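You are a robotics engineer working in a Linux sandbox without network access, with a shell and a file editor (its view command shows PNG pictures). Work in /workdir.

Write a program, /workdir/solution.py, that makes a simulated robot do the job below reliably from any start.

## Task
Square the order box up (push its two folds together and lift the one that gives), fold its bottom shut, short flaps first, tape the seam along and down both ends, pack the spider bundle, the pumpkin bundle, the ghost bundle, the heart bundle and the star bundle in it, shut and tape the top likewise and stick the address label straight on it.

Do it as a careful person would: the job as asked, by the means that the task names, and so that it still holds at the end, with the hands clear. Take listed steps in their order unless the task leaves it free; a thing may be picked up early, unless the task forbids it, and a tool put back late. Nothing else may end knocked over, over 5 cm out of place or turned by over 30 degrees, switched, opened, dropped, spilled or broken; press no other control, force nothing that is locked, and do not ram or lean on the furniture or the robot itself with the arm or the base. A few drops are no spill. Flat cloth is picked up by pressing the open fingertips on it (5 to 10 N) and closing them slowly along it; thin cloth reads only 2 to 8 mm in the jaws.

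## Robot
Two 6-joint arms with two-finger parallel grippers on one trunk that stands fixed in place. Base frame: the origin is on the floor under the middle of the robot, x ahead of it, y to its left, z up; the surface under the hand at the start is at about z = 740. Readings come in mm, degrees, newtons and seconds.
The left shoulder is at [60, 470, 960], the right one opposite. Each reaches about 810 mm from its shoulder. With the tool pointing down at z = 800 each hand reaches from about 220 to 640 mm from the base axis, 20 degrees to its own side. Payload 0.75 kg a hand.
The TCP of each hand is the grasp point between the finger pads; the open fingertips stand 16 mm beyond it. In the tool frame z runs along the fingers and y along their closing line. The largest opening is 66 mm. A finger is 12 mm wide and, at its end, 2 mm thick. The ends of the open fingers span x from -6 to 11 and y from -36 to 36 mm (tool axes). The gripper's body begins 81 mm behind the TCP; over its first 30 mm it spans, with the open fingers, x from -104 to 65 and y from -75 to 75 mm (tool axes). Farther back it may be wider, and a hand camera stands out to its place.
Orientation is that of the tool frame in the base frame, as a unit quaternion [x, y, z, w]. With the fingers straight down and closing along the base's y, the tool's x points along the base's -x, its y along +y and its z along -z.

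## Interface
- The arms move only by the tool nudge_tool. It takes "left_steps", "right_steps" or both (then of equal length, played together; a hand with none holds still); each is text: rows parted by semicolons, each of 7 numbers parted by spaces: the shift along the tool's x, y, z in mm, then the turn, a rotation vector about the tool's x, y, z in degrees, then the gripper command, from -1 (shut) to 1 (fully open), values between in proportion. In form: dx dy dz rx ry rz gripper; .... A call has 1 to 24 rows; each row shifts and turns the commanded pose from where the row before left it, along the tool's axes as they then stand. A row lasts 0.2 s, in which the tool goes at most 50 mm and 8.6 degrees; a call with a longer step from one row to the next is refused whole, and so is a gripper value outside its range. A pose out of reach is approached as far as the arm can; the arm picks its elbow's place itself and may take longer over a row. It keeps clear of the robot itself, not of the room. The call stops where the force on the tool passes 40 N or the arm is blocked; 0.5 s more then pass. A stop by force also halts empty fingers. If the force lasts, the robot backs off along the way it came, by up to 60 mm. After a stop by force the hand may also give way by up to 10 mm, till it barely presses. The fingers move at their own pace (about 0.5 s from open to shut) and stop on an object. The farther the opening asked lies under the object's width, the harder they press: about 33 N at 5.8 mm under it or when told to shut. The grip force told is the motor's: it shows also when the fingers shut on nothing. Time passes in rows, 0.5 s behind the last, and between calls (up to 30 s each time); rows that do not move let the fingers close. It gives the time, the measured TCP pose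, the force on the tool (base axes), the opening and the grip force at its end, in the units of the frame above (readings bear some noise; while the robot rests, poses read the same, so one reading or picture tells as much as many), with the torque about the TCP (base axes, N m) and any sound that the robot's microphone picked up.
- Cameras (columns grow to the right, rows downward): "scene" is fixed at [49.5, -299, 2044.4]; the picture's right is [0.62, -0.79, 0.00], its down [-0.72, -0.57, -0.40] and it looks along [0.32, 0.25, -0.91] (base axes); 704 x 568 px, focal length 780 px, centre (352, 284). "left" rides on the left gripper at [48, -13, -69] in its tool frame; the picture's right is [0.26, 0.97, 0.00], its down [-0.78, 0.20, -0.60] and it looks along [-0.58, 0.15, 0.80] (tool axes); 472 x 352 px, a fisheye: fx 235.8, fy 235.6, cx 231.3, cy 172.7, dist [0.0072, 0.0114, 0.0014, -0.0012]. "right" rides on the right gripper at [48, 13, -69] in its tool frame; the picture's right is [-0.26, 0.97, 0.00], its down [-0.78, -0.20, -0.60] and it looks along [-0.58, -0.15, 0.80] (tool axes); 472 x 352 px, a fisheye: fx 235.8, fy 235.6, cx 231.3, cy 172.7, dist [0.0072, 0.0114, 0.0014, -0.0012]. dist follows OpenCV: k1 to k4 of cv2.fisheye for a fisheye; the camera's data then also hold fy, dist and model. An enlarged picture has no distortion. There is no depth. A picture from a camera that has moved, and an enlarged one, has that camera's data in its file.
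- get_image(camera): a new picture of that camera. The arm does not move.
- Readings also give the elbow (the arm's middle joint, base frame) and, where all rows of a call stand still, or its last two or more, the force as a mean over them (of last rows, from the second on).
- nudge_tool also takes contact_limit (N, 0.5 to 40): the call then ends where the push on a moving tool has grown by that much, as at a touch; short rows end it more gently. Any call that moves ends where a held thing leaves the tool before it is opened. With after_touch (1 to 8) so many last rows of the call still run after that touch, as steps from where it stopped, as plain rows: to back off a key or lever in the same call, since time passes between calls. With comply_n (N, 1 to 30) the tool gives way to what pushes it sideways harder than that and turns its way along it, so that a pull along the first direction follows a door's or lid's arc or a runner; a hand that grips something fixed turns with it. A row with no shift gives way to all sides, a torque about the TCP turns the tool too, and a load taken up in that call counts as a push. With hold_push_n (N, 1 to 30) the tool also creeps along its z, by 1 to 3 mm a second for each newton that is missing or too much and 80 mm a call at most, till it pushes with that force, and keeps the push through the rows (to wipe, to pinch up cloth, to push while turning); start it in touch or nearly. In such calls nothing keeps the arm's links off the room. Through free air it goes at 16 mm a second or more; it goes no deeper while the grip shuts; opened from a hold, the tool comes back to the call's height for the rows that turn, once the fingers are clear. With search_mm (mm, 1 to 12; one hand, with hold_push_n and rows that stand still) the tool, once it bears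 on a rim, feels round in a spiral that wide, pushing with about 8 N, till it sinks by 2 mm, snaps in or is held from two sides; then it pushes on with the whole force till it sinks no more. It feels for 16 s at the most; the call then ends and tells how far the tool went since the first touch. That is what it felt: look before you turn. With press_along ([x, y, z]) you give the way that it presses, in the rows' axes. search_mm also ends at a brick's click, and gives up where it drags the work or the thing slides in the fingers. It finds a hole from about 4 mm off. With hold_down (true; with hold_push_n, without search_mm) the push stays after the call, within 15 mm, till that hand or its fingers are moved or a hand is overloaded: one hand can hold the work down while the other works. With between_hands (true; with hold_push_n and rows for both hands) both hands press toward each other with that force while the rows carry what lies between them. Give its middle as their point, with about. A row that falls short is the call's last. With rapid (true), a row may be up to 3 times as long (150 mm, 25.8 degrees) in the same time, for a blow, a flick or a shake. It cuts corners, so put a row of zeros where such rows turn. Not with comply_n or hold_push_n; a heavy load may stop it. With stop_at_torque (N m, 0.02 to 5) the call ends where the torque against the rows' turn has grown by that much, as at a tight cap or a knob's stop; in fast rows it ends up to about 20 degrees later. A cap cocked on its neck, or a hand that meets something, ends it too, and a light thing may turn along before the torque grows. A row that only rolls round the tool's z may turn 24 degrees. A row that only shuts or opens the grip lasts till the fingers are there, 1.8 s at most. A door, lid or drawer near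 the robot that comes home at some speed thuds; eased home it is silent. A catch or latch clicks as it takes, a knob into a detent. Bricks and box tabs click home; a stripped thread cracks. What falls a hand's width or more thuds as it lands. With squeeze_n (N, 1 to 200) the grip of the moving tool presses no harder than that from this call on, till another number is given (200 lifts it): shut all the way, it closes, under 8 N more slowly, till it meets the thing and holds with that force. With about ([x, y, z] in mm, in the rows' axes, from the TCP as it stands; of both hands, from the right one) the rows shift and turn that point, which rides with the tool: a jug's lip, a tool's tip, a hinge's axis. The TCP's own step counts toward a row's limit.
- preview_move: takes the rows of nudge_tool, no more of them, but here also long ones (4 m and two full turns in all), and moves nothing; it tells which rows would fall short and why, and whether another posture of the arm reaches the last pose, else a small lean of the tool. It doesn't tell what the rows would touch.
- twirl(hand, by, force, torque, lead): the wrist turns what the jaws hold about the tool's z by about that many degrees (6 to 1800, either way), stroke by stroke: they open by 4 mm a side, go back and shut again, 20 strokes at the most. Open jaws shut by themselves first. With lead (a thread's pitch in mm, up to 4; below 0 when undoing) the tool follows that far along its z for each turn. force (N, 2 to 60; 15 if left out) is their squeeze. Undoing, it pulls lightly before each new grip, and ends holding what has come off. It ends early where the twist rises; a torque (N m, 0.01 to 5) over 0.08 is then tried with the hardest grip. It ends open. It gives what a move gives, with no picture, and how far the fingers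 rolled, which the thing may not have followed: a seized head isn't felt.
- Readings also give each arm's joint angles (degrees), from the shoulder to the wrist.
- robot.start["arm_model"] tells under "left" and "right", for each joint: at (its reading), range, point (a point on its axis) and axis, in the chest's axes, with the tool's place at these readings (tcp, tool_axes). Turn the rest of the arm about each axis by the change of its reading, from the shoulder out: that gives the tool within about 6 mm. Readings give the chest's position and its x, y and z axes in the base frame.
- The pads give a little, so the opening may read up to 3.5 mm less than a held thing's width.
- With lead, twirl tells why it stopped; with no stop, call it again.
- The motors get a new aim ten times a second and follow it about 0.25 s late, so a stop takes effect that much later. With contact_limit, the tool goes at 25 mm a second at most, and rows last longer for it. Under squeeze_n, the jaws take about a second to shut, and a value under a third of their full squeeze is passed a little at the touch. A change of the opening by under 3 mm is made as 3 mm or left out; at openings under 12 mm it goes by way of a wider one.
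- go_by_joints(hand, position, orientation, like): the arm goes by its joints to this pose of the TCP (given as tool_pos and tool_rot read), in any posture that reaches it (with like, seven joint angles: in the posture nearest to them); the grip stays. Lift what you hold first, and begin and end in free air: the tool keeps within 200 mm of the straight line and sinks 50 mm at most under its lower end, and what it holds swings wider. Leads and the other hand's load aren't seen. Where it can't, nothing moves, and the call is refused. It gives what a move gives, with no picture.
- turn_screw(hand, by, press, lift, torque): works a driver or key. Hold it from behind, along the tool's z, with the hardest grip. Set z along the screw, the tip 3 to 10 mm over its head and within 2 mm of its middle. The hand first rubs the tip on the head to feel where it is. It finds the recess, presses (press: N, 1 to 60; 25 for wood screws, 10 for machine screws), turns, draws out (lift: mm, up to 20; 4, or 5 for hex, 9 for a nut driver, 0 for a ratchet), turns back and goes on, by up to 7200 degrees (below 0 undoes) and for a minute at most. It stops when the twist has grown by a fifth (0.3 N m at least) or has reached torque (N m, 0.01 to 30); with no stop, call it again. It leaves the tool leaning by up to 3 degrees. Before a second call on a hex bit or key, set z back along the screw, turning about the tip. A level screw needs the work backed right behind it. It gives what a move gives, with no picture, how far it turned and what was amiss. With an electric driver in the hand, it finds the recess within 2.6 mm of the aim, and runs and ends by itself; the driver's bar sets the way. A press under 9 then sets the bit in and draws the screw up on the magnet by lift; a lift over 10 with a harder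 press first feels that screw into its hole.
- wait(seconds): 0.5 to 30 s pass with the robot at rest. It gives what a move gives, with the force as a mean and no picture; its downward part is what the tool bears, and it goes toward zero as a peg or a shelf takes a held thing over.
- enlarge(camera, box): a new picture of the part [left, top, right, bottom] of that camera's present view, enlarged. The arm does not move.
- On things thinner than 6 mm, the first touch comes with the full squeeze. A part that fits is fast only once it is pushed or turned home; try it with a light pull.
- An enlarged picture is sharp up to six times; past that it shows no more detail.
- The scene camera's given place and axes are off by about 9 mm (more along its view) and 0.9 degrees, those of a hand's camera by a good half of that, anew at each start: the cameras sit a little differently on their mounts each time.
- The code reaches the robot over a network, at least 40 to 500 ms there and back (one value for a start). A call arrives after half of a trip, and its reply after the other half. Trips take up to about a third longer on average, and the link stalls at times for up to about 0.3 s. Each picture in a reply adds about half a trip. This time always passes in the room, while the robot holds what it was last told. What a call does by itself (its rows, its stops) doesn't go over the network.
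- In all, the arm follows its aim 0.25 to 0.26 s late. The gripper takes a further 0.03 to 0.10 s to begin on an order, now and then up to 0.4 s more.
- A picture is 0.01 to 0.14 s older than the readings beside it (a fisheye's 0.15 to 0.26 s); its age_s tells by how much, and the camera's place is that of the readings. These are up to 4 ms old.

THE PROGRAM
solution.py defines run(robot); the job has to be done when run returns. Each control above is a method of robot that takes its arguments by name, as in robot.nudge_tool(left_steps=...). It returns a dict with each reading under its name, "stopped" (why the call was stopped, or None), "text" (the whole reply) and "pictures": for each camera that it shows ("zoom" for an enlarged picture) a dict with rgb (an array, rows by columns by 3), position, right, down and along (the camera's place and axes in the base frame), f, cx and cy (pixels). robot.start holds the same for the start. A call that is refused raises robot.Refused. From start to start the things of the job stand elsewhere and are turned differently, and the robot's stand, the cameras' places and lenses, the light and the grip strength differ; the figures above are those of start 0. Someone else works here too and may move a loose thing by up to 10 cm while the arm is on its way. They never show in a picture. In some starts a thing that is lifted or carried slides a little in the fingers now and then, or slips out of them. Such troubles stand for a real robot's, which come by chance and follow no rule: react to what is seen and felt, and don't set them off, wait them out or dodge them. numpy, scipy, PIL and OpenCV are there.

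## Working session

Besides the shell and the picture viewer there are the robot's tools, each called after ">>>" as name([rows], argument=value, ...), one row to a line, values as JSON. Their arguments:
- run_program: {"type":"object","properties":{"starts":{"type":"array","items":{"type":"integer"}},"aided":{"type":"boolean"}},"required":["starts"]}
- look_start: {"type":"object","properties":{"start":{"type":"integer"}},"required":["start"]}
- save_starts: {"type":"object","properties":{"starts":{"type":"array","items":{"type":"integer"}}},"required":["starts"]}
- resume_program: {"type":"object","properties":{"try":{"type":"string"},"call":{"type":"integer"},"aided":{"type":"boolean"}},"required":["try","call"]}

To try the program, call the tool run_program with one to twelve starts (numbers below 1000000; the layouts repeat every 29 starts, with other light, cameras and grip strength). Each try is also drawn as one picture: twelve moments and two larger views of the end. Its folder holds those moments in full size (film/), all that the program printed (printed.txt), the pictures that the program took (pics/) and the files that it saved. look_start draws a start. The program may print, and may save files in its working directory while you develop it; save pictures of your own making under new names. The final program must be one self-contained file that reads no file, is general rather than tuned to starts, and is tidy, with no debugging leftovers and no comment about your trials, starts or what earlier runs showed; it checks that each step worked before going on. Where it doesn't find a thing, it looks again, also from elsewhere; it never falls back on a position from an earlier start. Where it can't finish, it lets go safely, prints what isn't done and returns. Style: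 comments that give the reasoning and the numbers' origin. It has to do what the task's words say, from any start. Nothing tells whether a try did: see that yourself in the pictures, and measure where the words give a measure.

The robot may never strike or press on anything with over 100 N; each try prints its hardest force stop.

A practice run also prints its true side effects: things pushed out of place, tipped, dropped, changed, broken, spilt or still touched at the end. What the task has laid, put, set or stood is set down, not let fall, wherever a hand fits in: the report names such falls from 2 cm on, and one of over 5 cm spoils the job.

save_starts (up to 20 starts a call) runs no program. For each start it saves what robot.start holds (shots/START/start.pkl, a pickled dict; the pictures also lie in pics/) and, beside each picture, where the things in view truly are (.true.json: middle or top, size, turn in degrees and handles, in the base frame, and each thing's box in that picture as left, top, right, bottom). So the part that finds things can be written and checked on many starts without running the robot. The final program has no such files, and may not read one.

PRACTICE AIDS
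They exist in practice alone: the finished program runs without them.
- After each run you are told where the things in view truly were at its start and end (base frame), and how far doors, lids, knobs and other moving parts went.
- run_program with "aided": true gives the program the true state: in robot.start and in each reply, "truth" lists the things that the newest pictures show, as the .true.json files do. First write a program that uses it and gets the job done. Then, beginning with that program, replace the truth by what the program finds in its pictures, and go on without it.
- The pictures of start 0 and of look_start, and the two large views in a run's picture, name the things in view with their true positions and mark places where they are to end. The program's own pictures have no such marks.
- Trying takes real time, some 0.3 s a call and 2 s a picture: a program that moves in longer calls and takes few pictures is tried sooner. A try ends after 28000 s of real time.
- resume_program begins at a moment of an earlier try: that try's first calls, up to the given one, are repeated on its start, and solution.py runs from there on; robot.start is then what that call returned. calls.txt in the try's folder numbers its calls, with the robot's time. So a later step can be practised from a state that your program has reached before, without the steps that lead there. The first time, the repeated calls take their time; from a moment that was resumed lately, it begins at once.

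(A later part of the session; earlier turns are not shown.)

```bash
cd /workdir && wc -l src/*.py && cat dev/s.py && cat build.sh && cat dev/hooks.py
```

```text
   216 src/1_base.py
   435 src/2_vision.py
   291 src/3_motion.py
   141 src/4_things.py
   234 src/5_poses.py
   157 src/6_look.py
   210 src/7_plan.py
   823 src/8_job.py
  2507 total
DEV['times']=3; DEV['stop']=1
_bend = Job.bend_walls
def bend_walls(self):
    if int(abs(self.robot.start['right_tool_pos'][0] * 10)) % 3 == 0 and not hasattr(self, 'once'):
        self.once = True; flat, stop = self.flat, self.arm['left'].pose
        arc = [at_rising_fold(flat, shear, np.interp(shear, (30, 76), (18, 9))) for shear in (*np.linspace(self.box.shear, 76, 7), 68, 60, 50, 40, 30)]
        self.go(mm=7, touching=True, left=[stop.but(push=5 * flat.u - 3 * Z)] * len(arc), right=[pose.but(push=5 * unit(stop.p - pose.p - pose.R @ OUTER_TIP)) for pose in arc])
        raise Trouble('TEST')
    _bend(self)
Job.bend_walls = bend_walls
#!/bin/sh
# ./build.sh [extra dev files]: src + dev hooks -> solution.py ;  ./build.sh final: src alone
cd /workdir
if [ "$1" = final ]; then cat src/*.py > solution.py; else cat src/*.py dev/hooks.py "$@" > solution.py; fi
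python3 -m py_compile solution.py


# ================================================================ development hooks
import re, pickle, glob, os, time, io, traceback
np.set_printoptions(precision=1, suppress=True, linewidth=220)
DEV = dict(stop=None, extra=None, overlay=False)
_G = globals()
class _P(pickle.Pickler):
    def persistent_id(s, o): return o.__name__ if isinstance(o, type) and _G.get(o.__name__) is o and o.__module__ == Pose.__module__ else None
class _U(pickle.Unpickler):
    def persistent_load(s, n): return _G[n]
def dump(o, f):
    with open(f, 'wb') as h: _P(h).dump(o)
def undump(f): return _U(open(f, 'rb')).load()
def log(*a):
    with open('log.txt', 'a') as f: print(Spy.n, *a, file=f)
def say(*a):
    log(*a)
    if re.search('FAILED|resumed', str(a)): print(Spy.n, *a)
class Spy:
    n = 0; truth = {}; last = None
    def __init__(s, robot):
        s.robot, s.start, s.Refused = robot, robot.start, robot.Refused
        s.take(robot.start)
    def take(s, r):
        if r.get('truth'): Spy.truth = {t['name']: t for t in r['truth']}
        Spy.last = r
    def __getattr__(s, name):
        def call(**kw):
            r = getattr(s.robot, name)(**kw); Spy.n += 1; s.take(r)
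            for line in r['text'].split('\n'):
                if re.search(r'heard|short|stopped:|blocked|reach', line) and not line.startswith('stops so'): log('  !!', line[:200])
            if r['stopped']: log('  STOP', r['stopped'][:150])
            return r
        return call
def true_box():
    T = Spy.truth; A, B = [], []
    ang = ' '.join('%s=%.0f' % (''.join(w[0] for w in n.split()[2:3 if 'wall' in n else 4]), t['now']) for n, t in sorted(T.items()) if n.startswith('order box') and 'now' in t)
    if 'order box' not in T: return ang
    t = T['order box']
    return 'front %s yaw %s tilt %s %s' % (np.array(t['centre']), t['yaw'], t['tilt'], ang)
def overlay(view, solids, name):
    im = np.clip(view.rgb, 0, 255).astype(np.uint8); im[view.free < 1, 2] //= 2
    line = outline_of(solids, view, view.eye, 5)
    for p in line.pixel: cv2.circle(im, tuple(p.round().astype(int)), 1, (0, 255, 0), -1)
    cv2.imwrite(name, im[..., ::-1])
_fit_box = fit_box
def fit_box(rig, box, views, *a, **kw):
    f = _fit_box(rig, box, views, *a, **kw); place = rig.x[42:]
    log('  fit', '+'.join(v.camera[0] for v in views), 'ok ' if f.good else 'BAD', f.points, '%.2f s%.0f' % (f.share, f.surprise), place, 'shear %.0f' % box.shear, box.flaps.round(),
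        '| wall', box.panels(place).middle[0], '| true', true_box())
    for v in views: overlay(v, box.panels(place), 'fit_%03d_%s.jpg' % (Spy.n, v.camera[0]))
    return f
_play = Motion.play
def play(self, paths, touching):
    try: _play(self, paths, touching)
    finally:
        fr = [f.name for f in traceback.extract_stack() if f.name not in ('go', 'play', 'run', '<module>', 'g', 'travel', 'to')][-2:]
        log('/'.join(fr), ' | '.join('%s %s err %s F %s w %.0f q %s' % (h[0], a.pose.p.round().astype(int), a.pose.p - a.aim.p, a.force.round().astype(int), a.width, a.q.round().astype(int)) for h, a in self.arm.items() if h in paths))
Motion.play = play
def save(job, k):
    r = job.call('wait', seconds=0.5) if 'left_tool_pos' not in Spy.last else Spy.last
    dump(({n: v for n, v in vars(job).items() if n != 'robot'}, k, Spy.n, r['right_tool_pos']), 'state_%d_%.1f.pkl' % (Spy.n, r['time']))
def run(robot):
    spy, k = Spy(robot), 0
    if robot.start.get('time', 1) > 0.01:
        fs = [f for f in glob.glob('/workdir/runs/*/state_[0-9]*_*.[0-9].pkl') if abs(float(f.split('_')[-1][:-4]) - robot.start['time']) < 6]
        f = min(sorted(fs, reverse=True), key=lambda f: norm(np.array(undump(f)[3]) - robot.start['right_tool_pos']) + abs(float(f.split('_')[-1][:-4]) - robot.start['time']))
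        state, k, Spy.n, p = undump(f)
        print('mismatch', np.array(p) - robot.start['right_tool_pos'], robot.start['time'])
        job = Job.__new__(Job); vars(job).update(state, robot=spy); say('resumed', f); k = DEV.get('jump', {}).get(k, k); vars(job).pop('views', None)
    else:
        job = Job(spy)
    _G['JOB'] = job; marks = []; log('wall', time.strftime('%H:%M:%S'))
    if DEV.get('first'): DEV['first'](job)
    for k, (name, step) in list(enumerate(job.steps()))[k:]:
        log('=====', k, name); _G['STEP'] = k
        try: step()
        except Exception as e:
            say('FAILED', name, repr(e), [(f.name, f.lineno) for f in traceback.extract_tb(e.__traceback__)][-4:]); break
        save(job, k + 1); marks.append('%d@%d' % (k + 1, Spy.n))
        if k == DEV['stop']: break
    else: marks.append('DONE')
    if DEV['extra']: DEV['extra'](job)
    log('wall', time.strftime('%H:%M:%S'), 'cpu %.0f' % time.process_time()); print(marks[-1] if marks else '')
def peek(camera='scene'):
    """truth only: a scene picture whose truth is logged"""
    if 'truth' in Spy.last:
        JOB.call('get_image', camera=camera); log('  peek', true_box())
def shot(view, solids):
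    overlay(view, solids, 'fit_%03d_%s.jpg' % (Spy.n, view.camera[0]))
def true_thing(name):
    t = Spy.truth.get(name)
    return t and (t['centre'], t.get('handles'), t['yaw'], t['tilt'])
def true_roller(job):
    if 'truth' not in Spy.last: return ''
    JOB.call('get_image', camera='scene'); t = Spy.truth.get('red tape gun'); b = Spy.truth.get('order box')
    if not t or not b: return 'unseen'
    c, h = np.array(t['centre'], float), np.array(t['handles'][0], float)
    d = unit(c - h); gy = -job.arm['right'].pose.R[:, 1]; gz = unit(np.cross(d, gy)); gx = turn(-10.3 * gz) @ d
    r = c + 141.5 * gx - 50.5 * np.cross(gz, gx)
    top = job.top; u = heading(b['yaw']); u = u * np.sign(u @ top.u); e = np.cross(Z, u); m = np.array(b['centre']); m = m + 76.75 * e * np.sign((top.c - m) @ e) + 48 * Z
    return 'true %s boxoff %s' % ((r - m) @ np.column_stack([u, e, Z]), (m - top.c - 5.25 * Z) @ np.column_stack([u, e, Z]))
def shot_bundle(view, bundle, place, z):
    im = np.clip(view.rgb, 0, 255).astype(np.uint8); im[view.free < 1, 2] //= 2
    P = np.c_[bundle.outline, np.zeros(len(bundle.outline))] @ spin(2, place[2]).T + [*place[:2], z]
    cv2.polylines(im, [view.pixels(P).round().astype(np.int32)], True, (0, 255, 0), 1)
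    cv2.imwrite('fit_%03d_%s.jpg' % (Spy.n, view.camera[0]), im[..., ::-1])
def true_in_box(job, name):
    t, b = Spy.truth.get(name), Spy.truth.get('order box')
    if not t or not b: return 'unseen'
    top = job.top; u = heading(b['yaw']); u = u * np.sign(u @ top.u); e = np.cross(Z, u); m = np.array(b['centre']); m = m + 76.75 * e * np.sign((top.c - m) @ e)
    d = np.array(t['centre']) - m
    return 'u %.0f e %.0f z %s yaw %.0f tilt %s' % (d @ u, d @ e, t['foot_top_z'], t['yaw'] - yaw_of(u), t['tilt'])
def lean_log(hand, deg, pose):
    if deg > 3: log('  lean', hand, deg, pose.p.round())
def shot_all(views, solids):
    for view in views: shot(view, solids)
def _saving(name):
    f = getattr(Job, name)
    def g(self, *a, **k):
        log('--', name); r = f(self, *a, **k); save(self, STEP); log('-- saved', name); return r
    g.__name__ = name; setattr(Job, name, g)
for _n in ('lock_square', 'fold_short_flaps', 'slide_box', 'take_gun', 'carry_open_box'): _saving(_n)
_again = Job.again
def again(self, step, shapes=({},), times=3): return _again(self, step, shapes, min(times, DEV.get('times', 9)))
Job.again = again
```

```bash
cd /workdir && cat src/1_base.py src/3_motion.py
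```

```text
import contextlib
import copy
import functools
import itertools
import math
from typing import NamedTuple

import cv2
import numpy as np
from scipy.spatial.transform import Rotation

X, Y, Z = np.eye(3)
ZERO = np.zeros(3)
HANDS = ('left', 'right')
TABLE = 740.0


class Trouble(Exception):
    """A step did not go as planned."""


class OutOfReach(Trouble):
    """No posture of the arm gives a pose; nothing has moved."""


# ---------------------------------------------------------------- geometry

def norm(v):
    return np.linalg.norm(v, axis=-1)


def unit(v):
    v = np.asarray(v, float)
    return v / norm(v)[..., None]


def sin(deg):
    return np.sin(np.radians(deg))


def cos(deg):
    return np.cos(np.radians(deg))


def wrap(deg, period=360):
    return (deg + period / 2) % period - period / 2


def heading(deg):
    return np.array([cos(deg), sin(deg), 0.0])


def yaw_of(v):
    return math.degrees(math.atan2(v[1], v[0]))


def level(v):
    return np.asarray(v, float) * [1, 1, 0]


def turn(vector):
    """The rotation matrix of a rotation vector."""
    return cv2.Rodrigues(np.radians(np.asarray(vector, float)))[0]


def turn_of(R):
    """The rotation vector of a rotation matrix."""
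    return np.degrees(Rotation.from_matrix(R).as_rotvec())


def spin(axis, deg):
    """Rotation matrices about the coordinate axis 0, 1 or 2, for any array of angles."""
    i, j = (axis + 1) % 3, (axis + 2) % 3
    R = np.zeros(np.shape(deg) + (3, 3))
    R[..., axis, axis] = 1
    R[..., i, i] = R[..., j, j] = cos(deg)
    R[..., j, i], R[..., i, j] = sin(deg), -sin(deg)
    return R


def frame(z, x=None, y=None):
    """Tool axes with the fingers along z, and x or y as near as may be to the one given."""
    z = unit(z)
    y = unit(np.cross(z, x if y is None else np.cross(y, z)))
    return np.column_stack([np.cross(y, z), y, z])


def leaning(*leans):
    """The fingers' direction when the wrist leans from the vertical by (level direction, angle) pairs."""
    return unit(-Z - sum(d * sin(a) / cos(a) for d, a in leans))


class Pose(NamedTuple):
    """A pose of the point between the fingertips, the opening (None: as it is) and the push to exert."""
    p: np.ndarray
    R: np.ndarray
    gap: float = None
    push: np.ndarray = ZERO

    def moved(self, shift):
        return self._replace(p=self.p + shift)

    def but(self, **changes):
        return self._replace(**changes)

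    def toward(self, other, t):
        return Pose(self.p + (other.p - self.p) * t, self.R @ turn(t * turn_of(self.R.T @ other.R)),
                    self.gap if other.gap is None else other.gap, self.push + (other.push - self.push) * t)

    def steps_to(self, other, mm, deg):
        return math.ceil(max(norm(other.p - self.p) / mm, norm(turn_of(self.R.T @ other.R)) / deg, 1))


class Solids(NamedTuple):
    """Cuboids: their middles, axes and half sizes."""
    middle: np.ndarray
    axes: np.ndarray
    half: np.ndarray

    @staticmethod
    def of(items):
        return Solids(*(np.array(column, float) for column in zip(*items)))

    def placed(self, p, R):
        return Solids(p + self.middle @ R.T, R @ self.axes, self.half)

    def plus(self, other):
        return Solids(*(np.concatenate(pair) for pair in zip(self, other)))

    def footprints(self):
        corners = np.array([[1, 1, 0], [1, -1, 0], [-1, -1, 0], [-1, 1, 0]])
        return [(middle + corners * half @ axes.T)[:, :2] for middle, axes, half in zip(*self)]

    def distance(self, points):
        """From each point to the nearest cuboid; below 0 inside."""
        out = np.abs((points.reshape(-1, 3) - self.middle[:, None]) @ self.axes) - self.half[:, None]
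        return (norm(np.maximum(out, 0)) + np.minimum(out.max(-1), 0)).min(0).reshape(points.shape[:-1])

    def depth(self, eye, rays):
        """How far each ray goes to the first cuboid; infinite if it misses them all."""
        start = (eye - self.middle)[:, None] @ self.axes
        along = rays.reshape(-1, 3) @ self.axes + 1e-12
        a, b = (-self.half[:, None] - start) / along, (self.half[:, None] - start) / along
        enter, leave = np.minimum(a, b).max(-1), np.maximum(a, b).min(-1)
        return np.where((enter < leave) & (enter > 0), enter, np.inf).min(0).reshape(rays.shape[:-1])


# ---------------------------------------------------------------- the arms' build

# Lengths and ranges as robot.start["arm_model"] gives them. The fingertips are 16 mm beyond the TCP.
SIDE = {'left': 1, 'right': -1}
SHOULDER = {hand: np.array([60.0, 470.0 * SIDE[hand], 960.0]) for hand in HANDS}
UPPER_ARM, FOREARM, TIP, HAND = np.array([60.0, 0.0, 300.0]), 300.0, 16.0, 215.7
# The wrist's bend is kept on its positive side: rows that pass through zero there shift the command.
RANGE = np.array([[-175, 175], [-104, 70], [2, 178], [-175, 175], [6, 126], [-175, 175]], float)
TOOL_AXES = spin(1, 90)
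OPEN = 66.0


def links(hand, q):
    """Elbow, wrist, fingertip and tool axes for any array of six joint angles."""
    s = -SIDE[hand]
    upper = spin(2, s * q[..., 0]) @ spin(1, q[..., 1])
    lower = upper @ spin(1, q[..., 2] - 90)
    R = lower @ spin(0, s * q[..., 3]) @ spin(1, q[..., 4]) @ spin(0, s * q[..., 5]) @ TOOL_AXES
    elbow = SHOULDER[hand] + upper @ UPPER_ARM
    wrist = elbow + FOREARM * lower[..., 0]
    return elbow, wrist, wrist + HAND * R[..., 2], R


def forward(hand, q):
    return Pose(*links(hand, q)[2:])


def inverse(hand, pose):
    """The joint angles for a pose, or None where the arm is too short (5 mm are kept in hand)."""
    s, upper, offset = -SIDE[hand], norm(UPPER_ARM), yaw_of(UPPER_ARM[[2, 0]])
    w = pose.p - HAND * pose.R[:, 2] - SHOULDER[hand]
    d = norm(w)
    if not 120 < d < upper + FOREARM - 5:
        return None
    q1 = math.degrees(math.acos(w[2] / d) - math.acos((upper ** 2 + d * d - FOREARM ** 2) / (2 * upper * d))) - offset
    q2 = 180 + offset - math.degrees(math.acos((upper ** 2 + FOREARM ** 2 - d * d) / (2 * upper * FOREARM)))
    M = (spin(2, yaw_of(w)) @ spin(1, q1 + q2 - 90)).T @ pose.R @ TOOL_AXES.T
    return np.array([s * yaw_of(w), q1, q2, s * yaw_of([-M[2, 0], M[1, 0]]),
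                     math.degrees(math.acos(np.clip(M[0, 0], -1, 1))), s * yaw_of([M[0, 2], M[0, 1]])])


def spare(q):
    """Degrees to the nearest end of a joint's range."""
    return -math.inf if q is None else float(np.minimum(q - RANGE[:, 0], RANGE[:, 1] - q).min())


def ease_of(q):
    """The same, but counting the elbow as straight at 22 degrees: from there on it gains the hand under 5 mm."""
    return -50 if q is None else min(spare(q), q[2] - 22)


# The hand as balls (x, y, z, radius; tool axes, from the fingertips), after the spans in its description:
# a finger (y from its pad), then the rail, the fisheye camera, the second camera, motor and wrist.
FINGER_BALLS = np.array([[0, 1, -5, 6], [2, 5, -18, 9], [5, 10, -34, 12], [7, 16, -52, 17], [9, 18, -76, 20]], float)
BODY_BALLS = np.array([[0, y, -119, 23] for y in (-53, -26, 0, 26, 53)]
                      + [[46, 0, -94, 25], [-45, 0, -145, 18], [-86, 0, -132, 26], [0, 0, -155, 40], [0, 0, -212, 40]], float)


def balls(hand, q, gap, load=None):
    """Middles and radii of balls that cover the arm, its hand and what that holds."""
    elbow, wrist, p, R = links(hand, q)
    finger = FINGER_BALLS + [0, gap / 2, 0, 0]
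    tool = np.vstack([finger, finger * [1, -1, 1, 1], BODY_BALLS] + ([] if load is None else [load]))
    t = np.linspace(0.14, 1, 7)[:, None]
    arm = [a[..., None, :] + (b - a)[..., None, :] * t for a, b in ((wrist, elbow), (elbow, SHOULDER[hand]))]
    middles = np.concatenate([p[..., None, :] + tool[:, :3] @ np.swapaxes(R, -1, -2), *arm], axis=-2)
    return middles, np.r_[tool[:, 3], [38] * 7, [52] * 7]


# ---------------------------------------------------------------- moving

# The joints are soft. From comparing commands with readings: each stays behind its command by a dead band
# (degrees), sags under the arm's weight (degrees), and gives way to a load by its stiffness (N m / rad).
DEAD_BAND = np.array([0.13, 0.92, 0.5, 0.2, 0.2, 0.35])
SAG = np.array([0.0, 0.85, 0.3, 0.0, 0.1, 0.0])
STIFFNESS = np.array([150.0, 265.0, 170.0, 70.0, 40.0, 12.0])
# Corners of a finger (tool axes, from the tip of its pad), to tell where it shows in its own camera.
FINGER_HULL = np.array([[x, y, z] for z, xs, back in ((1, (-7, 7), 4), (-46, (-9, 24), 22), (-64, (-10, 31), 42), (-101, (-12, 42), 50))
                        for x in xs for y in (-1, back)], float)
# A hand camera's place, and the middle of what it sees past the fingers (tool axes, from the fingertips).
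CAMERA = {hand: (np.array([48, -13 * side, -85]), unit([-0.4, 0.1 * side, 0.9])) for hand, side in SIDE.items()}


class Row(NamedTuple):
    """One step of an arm: the pose meant, its joint readings, the lead over friction, and the pose commanded."""
    aim: Pose
    joints: np.ndarray
    lead: np.ndarray
    command: Pose


class Arm:
    def __init__(self, hand, rig, reply):
        self.hand, self.rig = hand, rig
        self.carry(None)
        self.read(reply)
        self.restart(self.width)

    def carry(self, load, way_back=None, contact=ZERO):
        """Balls round what the hand holds, the poses that would lay it down again, and the point that it pushes with.
        Balls and point are in the tool's axes, from the fingertips."""
        self.load, self.way_back, self.contact = load, way_back, contact

    def read(self, reply):
        R = Rotation.from_quat(reply[self.hand + '_tool_rot']).as_matrix()
        q = np.delete(np.array(reply[self.hand + '_joint angles'], float), 2)
        # The pose is told more finely than the joints.
        fine = inverse(self.hand, Pose(reply[self.hand + '_tool_pos'] + TIP * R[:, 2], R))
        self.q = fine if fine is not None and np.abs(fine - q).max() < 0.3 else q
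        self.width = reply[self.hand + '_width']
        self.force = np.array(reply[self.hand + '_wrist_force'], float)

    def restart(self, gap, sag=SAG):
        """Take the command, which is never told, to be what holds the arm where it is."""
        self.sag = SAG.copy()
        self.row = Row(self.pose.but(gap=gap), self.q, np.zeros(6), forward(self.hand, self.q - sag))

    @property
    def pose(self):
        return self.rig.tool(self.hand, self.q)

    @property
    def point(self):
        """Where the point is that it pushes with."""
        return self.pose.p + self.pose.R @ self.contact

    @property
    def aim(self):
        """The last pose asked for, by the newest estimate of the rig."""
        return self.rig.tool(self.hand, self.row.joints).but(gap=self.row.aim.gap, push=self.row.aim.push)

    def balls(self, q=None, gap=None):
        return balls(self.hand, (self.q if q is None else q) + self.rig.x[Rig.PART[self.hand][:6]],
                     self.row.aim.gap if gap is None else gap, self.load)

    def reaches(self, *poses, degrees=5):
        joints = [self.rig.joints(self.hand, pose) for pose in poses]
        return all(spare(q) > degrees for q in joints) and (np.abs(np.diff(joints, axis=0)) < 120).all()

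    def posture(self, pose):
        """The joint readings for a pose. Where the arm falls a little short, the hand leans about its contact."""
        for deg in range(16):
            leaned = [pose.R @ turn(deg * heading(way)) for way in range(0, 360 if deg else 1, 20)]
            postures = [self.rig.joints(self.hand, Pose(pose.p + (pose.R - R) @ self.contact, R)) for R in leaned]
            q = max(postures, key=ease_of)
            if spare(q) > 2:
                lean_log(self.hand, deg, pose)
                return q
        raise OutOfReach(f'the {self.hand} hand cannot get to {pose.p.round()}')

    def row_to(self, aim, last, q=None):
        """Command beyond the aim by the dead band, against the sag, and by what the push will bend the arm."""
        q = self.posture(aim) if q is None else q
        if np.abs(q - last.joints).max() > 90:
            raise OutOfReach(f'the {self.hand} hand cannot turn on to {aim.p.round()}')
        lead = np.clip(last.lead + 8 * (q - last.joints), -DEAD_BAND, DEAD_BAND)
        _, _, p, R = links(self.hand, q + 0.01 * np.eye(7, 6))
        point = p + R @ self.contact
        torque = (point[:6] - point[6]) @ aim.push / 1000 / math.radians(0.01)
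        return Row(aim, q, lead, forward(self.hand, q + lead - self.sag + np.degrees(torque / STIFFNESS)))

    def learn(self):
        """After a move through free air, what is left between aim and reading is sag."""
        self.sag = self.sag + 0.8 * (self.q - self.row.joints)
        if np.abs(self.sag - SAG).max() > 3.5:
            self.restart(self.row.aim.gap)


class Stopped(Trouble):
    """The robot ended a call early, by force or because something left the fingers."""


class Motion:
    """Both arms, moved in true coordinates."""

    def __init__(self, robot, rig):
        self.robot, self.rig = robot, rig
        self.arm = {hand: Arm(hand, rig, robot.start) for hand in HANDS}
        self.overview = View('scene', robot.start['pictures']['scene'])
        self.random = np.random.default_rng(0)

    def call(self, name, **arguments):
        try:
            reply = getattr(self.robot, name)(**arguments)
        except self.robot.Refused as refusal:
            for arm in self.arm.values():
                arm.restart(arm.row.aim.gap)
            raise Trouble(f'a call was refused: {refusal}') from refusal
        if 'left_tool_pos' in reply:
            for arm in self.arm.values():
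                arm.read(reply)
        return reply

    def go(self, mm=25, deg=6, rest=0, touching=False, **paths):
        """Move one hand or both in straight lines through a pose or a list of poses, by so many mm and degrees a row."""
        paths = {hand: [path] if isinstance(path, Pose) else path for hand, path in paths.items()}
        rows = {hand: [self.arm[hand].row._replace(aim=self.arm[hand].aim)] for hand in paths}
        for goals in zip(*paths.values()):
            starts = [rows[hand][-1].aim for hand in paths]
            # A push grows by 5 N a row at the most.
            n = max(max(a.steps_to(b, mm, deg), math.ceil(norm(b.push - a.push) / 5)) for a, b in zip(starts, goals))
            for hand, a, b in zip(paths, starts, goals):
                for k in range(1, n + 1):
                    rows[hand].append(self.arm[hand].row_to(a.toward(b, k / n), rows[hand][-1]))
        self.play({hand: path[1:] + path[-1:] * rest for hand, path in rows.items()}, touching)

    def play(self, paths, touching):
        """Send rows, split where a step would pass the robot's limits of 50 mm and 8.6 degrees."""
        steps, last = [], {hand: self.arm[hand].row for hand in paths}
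        for rows in zip(*paths.values()):
            n = max(last[hand].command.steps_to(row.command, 45, 8.4) for hand, row in zip(paths, rows))
            steps += [{hand: row._replace(command=last[hand].command.toward(row.command, k / n))
                       for hand, row in zip(paths, rows)} for k in range(1, n + 1)]
            last = steps[-1]
        for first in range(0, len(steps), 24):
            text = {hand: [] for hand in paths}
            for step in steps[first:first + 24]:
                for hand, row in step.items():
                    a, b = self.arm[hand].row.command, row.command
                    shift = a.R.T @ (b.p - a.p - TIP * (b.R[:, 2] - a.R[:, 2]))
                    grip = np.clip(2 * row.aim.gap / OPEN - 1, -1, 1)
                    text[hand].append(' '.join(f'{v:.3f}' for v in (*shift, *turn_of(a.R.T @ b.R), grip)))
                    self.arm[hand].row = row
            reply = self.call('nudge_tool', **{hand + '_steps': '; '.join(rows) for hand, rows in text.items()})
            if reply['stopped']:
                for hand in paths:
                    self.arm[hand].restart(self.arm[hand].row.aim.gap, sag=0)
                raise Stopped(reply['stopped'])
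        if not touching:
            for hand in paths:
                self.arm[hand].learn()

    def settle(self, *hands, mm=1.5):
        """Take up what the last move through free air has left over. A joint that went too far backs off and comes
        again from the same side: turning it round would bring in its friction twice, and that is not known so well."""
        for _ in range(3):
            paths = {}
            for arm in (self.arm[hand] for hand in hands):
                if norm(arm.pose.p - arm.aim.p) > mm:
                    row, need = arm.row._replace(aim=arm.aim), arm.row.joints - arm.q
                    over = (row.lead * need < 0) & (np.abs(row.lead) > 0.7 * DEAD_BAND)
                    row = row._replace(lead=np.where(over, row.lead, np.clip(row.lead + 8 * need, -DEAD_BAND, DEAD_BAND)))
                    back = arm.row_to(row.aim, row, row.joints - 0.3 * over * np.sign(row.lead))
                    paths[arm.hand] = [back, back, *[arm.row_to(row.aim, back, row.joints)] * 2]
            if paths:
                self.play(paths, False)

    def feel_down(self, **poses):
        """From these poses, lower the hands by small steps until each bears on something. Friction alone shows as 3 N."""
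        for _ in range(9):
            self.go(mm=4, touching=True, **poses)
            poses = {hand: pose.moved(-2.5 * Z) for hand, pose in poses.items() if self.arm[hand].force[2] < 8}
            if not poses:
                return
        raise Trouble('the fingers meet nothing')

    def lag(self, *hands):
        """How far these hands are from their aims, at the most."""
        return max(norm(self.arm[hand].pose.p - self.arm[hand].aim.p) for hand in hands)

    def grip(self, **gaps):
        """Open or shut, and give the fingers their half second and the 0.4 s by which they may start late."""
        self.go(rest=3, touching=True, **{hand: self.arm[hand].aim.but(gap=gap) for hand, gap in gaps.items()})

    def clearance(self, hand, q, things, gap=None):
        """For each posture, the least gap from the arm to the things and to the other arm."""
        middles, radii = self.arm[hand].balls(q, gap)
        others, other_radii = self.arm['right' if hand == 'left' else 'left'].balls()
        between = (norm(middles[..., None, :] - others) - other_radii).min(-1) - 15
        return (np.minimum(things.distance(middles[..., :-3, :]), between[..., :-3]) - radii[:-3]).min(-1)

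    def route(self, hand, goal, things, gap):
        """Joint postures from here to the goal that keep clear of the things: straight, else by one or two random stops."""
        start = self.arm[hand].row.joints
        ends = self.clearance(hand, np.array([start, goal]), things, gap)

        def line(a, b):
            return np.linspace(a, b, int(np.abs((b - a) / [2, 2, 2.5, 4, 4, 5]).max()) + 2)[1:]

        def clear(path):
            # 25 mm are kept, but near the ends no more than these have.
            away = [np.abs((path - end) * [1, 1, 1, 0.4, 0.5, 0.2]).max(1) for end in (start, goal)]
            need = np.minimum(25, np.minimum(ends[0] - 3 + away[0], ends[1] - 3 + away[1]))
            return (self.clearance(hand, path, things, gap) > need).all()

        def by(*stops):
            points = [start, *stops, goal]
            return np.vstack([line(a, b) for a, b in zip(points, points[1:])])

        def stop(near, scale):
            raised = near + scale * (self.random.normal(size=6) * [15, 10, 12, 20, 15, 20] + [0, -12, -8, 0, 0, 0])
            return np.clip(raised, RANGE[:, 0] + 5, RANGE[:, 1] - 5)

        if clear(by()):
            return by()
        for scale in (0.4, 0.7, 1.0, 1.5, 2.0):
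            tries = [by(stop(start + (goal - start) * self.random.random(), scale)) for _ in range(25)]
            tries += [by(stop(start, scale), stop(goal, scale)) for _ in range(25)]
            for path in sorted(tries, key=len):
                if clear(path):
                    return path
        raise OutOfReach(f'the {hand} hand finds no free way')

    def travel(self, hand, pose, things, pace=2):
        """Go to a pose by the joints, round the things. The path has a posture every 2 degrees; pace of them make a row."""
        arm = self.arm[hand]
        gap = arm.row.aim.gap if pose.gap is None else pose.gap
        rows = [arm.row]
        for q in self.route(hand, arm.posture(pose), things, max(gap, arm.row.aim.gap))[::-pace][::-1]:
            rows.append(arm.row_to(self.rig.tool(hand, q).but(gap=gap), rows[-1], q))
        self.play({hand: rows[1:] + rows[-1:]}, False)

    def vantage(self, hand, target, distance, things, wish=None, steep=40):
        """A free pose whose camera looks down on the target, at least so steeply.

        Of many drawn by lot it takes the one nearest to the wished wrist angles, else to the present posture.
        """
        camera, sight = CAMERA[hand]
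        found = []
        for R in Rotation.random(3000, random_state=1).as_matrix():
            if (R @ sight)[2] < -sin(steep) and R[2, 2] < -0.3:
                pose = Pose(target - R @ (camera + distance * sight), R, OPEN)
                q = self.rig.joints(hand, pose)
                if spare(q) > 8:
                    cost = norm((q - self.arm[hand].q) * [2, 2, 2, 1, 1, 0.6]) if wish is None else norm(q[3:] - wish)
                    found.append((cost, q, pose))
        for _, q, pose in sorted(found, key=lambda item: item[0]):
            if self.clearance(hand, q, things, OPEN) > 30:
                return pose
        raise OutOfReach(f'the {hand} hand finds no place to look at {target.round()} from')

    def view(self, camera, around=None, masked=HANDS):
        """A picture, with the robot's parts masked out. Around a point, the scene camera's is enlarged to 520 mm."""
        if camera == 'scene' and around is not None:
            whole = self.overview
            middle = whole.pixels(around, self.rig.eye(whole))
            half = 260 * whole.focal[0] / norm(around - whole.told.p) * np.array([1, 0.81])
            middle = np.clip(middle, half, whole.free.shape[::-1] - half)
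            reply = self.call('enlarge', camera=camera, box=[round(v) for v in (*(middle - half), *(middle + half))])
        else:
            reply = self.call('get_image', camera=camera)
        view = View(camera, next(iter(reply['pictures'].values())))
        if camera != 'scene':
            arm = self.arm[camera]
            view.joints, read = arm.q, forward(camera, arm.q)
            view.play = 0.06 * norm(arm.aim.push)       # under a push the links flex beyond what the motors tell
            for side in (-1, 1):
                corners = (FINGER_HULL + [0, arm.width / 2, 0]) * [1, side, 1]
                edges = corners[:, None, None] + (corners[None, :, None] - corners[:, None, None]) * np.linspace(0, 1, 6)[:, None]
                view.hide(read.p + edges.reshape(-1, 3) @ read.R.T, 13)
            if arm.load is not None:
                view.hide_balls(read.p + arm.load[:, :3] @ read.R.T, arm.load[:, 3] + 8)
            view.free[view.rays(np.stack(np.indices(view.free.shape)[::-1], axis=-1)) @ view.told.R[:, 2] < cos(58)] = 0
        view.eye = self.rig.eye(view)
        for hand in set(masked) - {camera}:
            middles, radii = self.arm[hand].balls()
            view.hide_balls(middles, radii + 14)
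        return view
```

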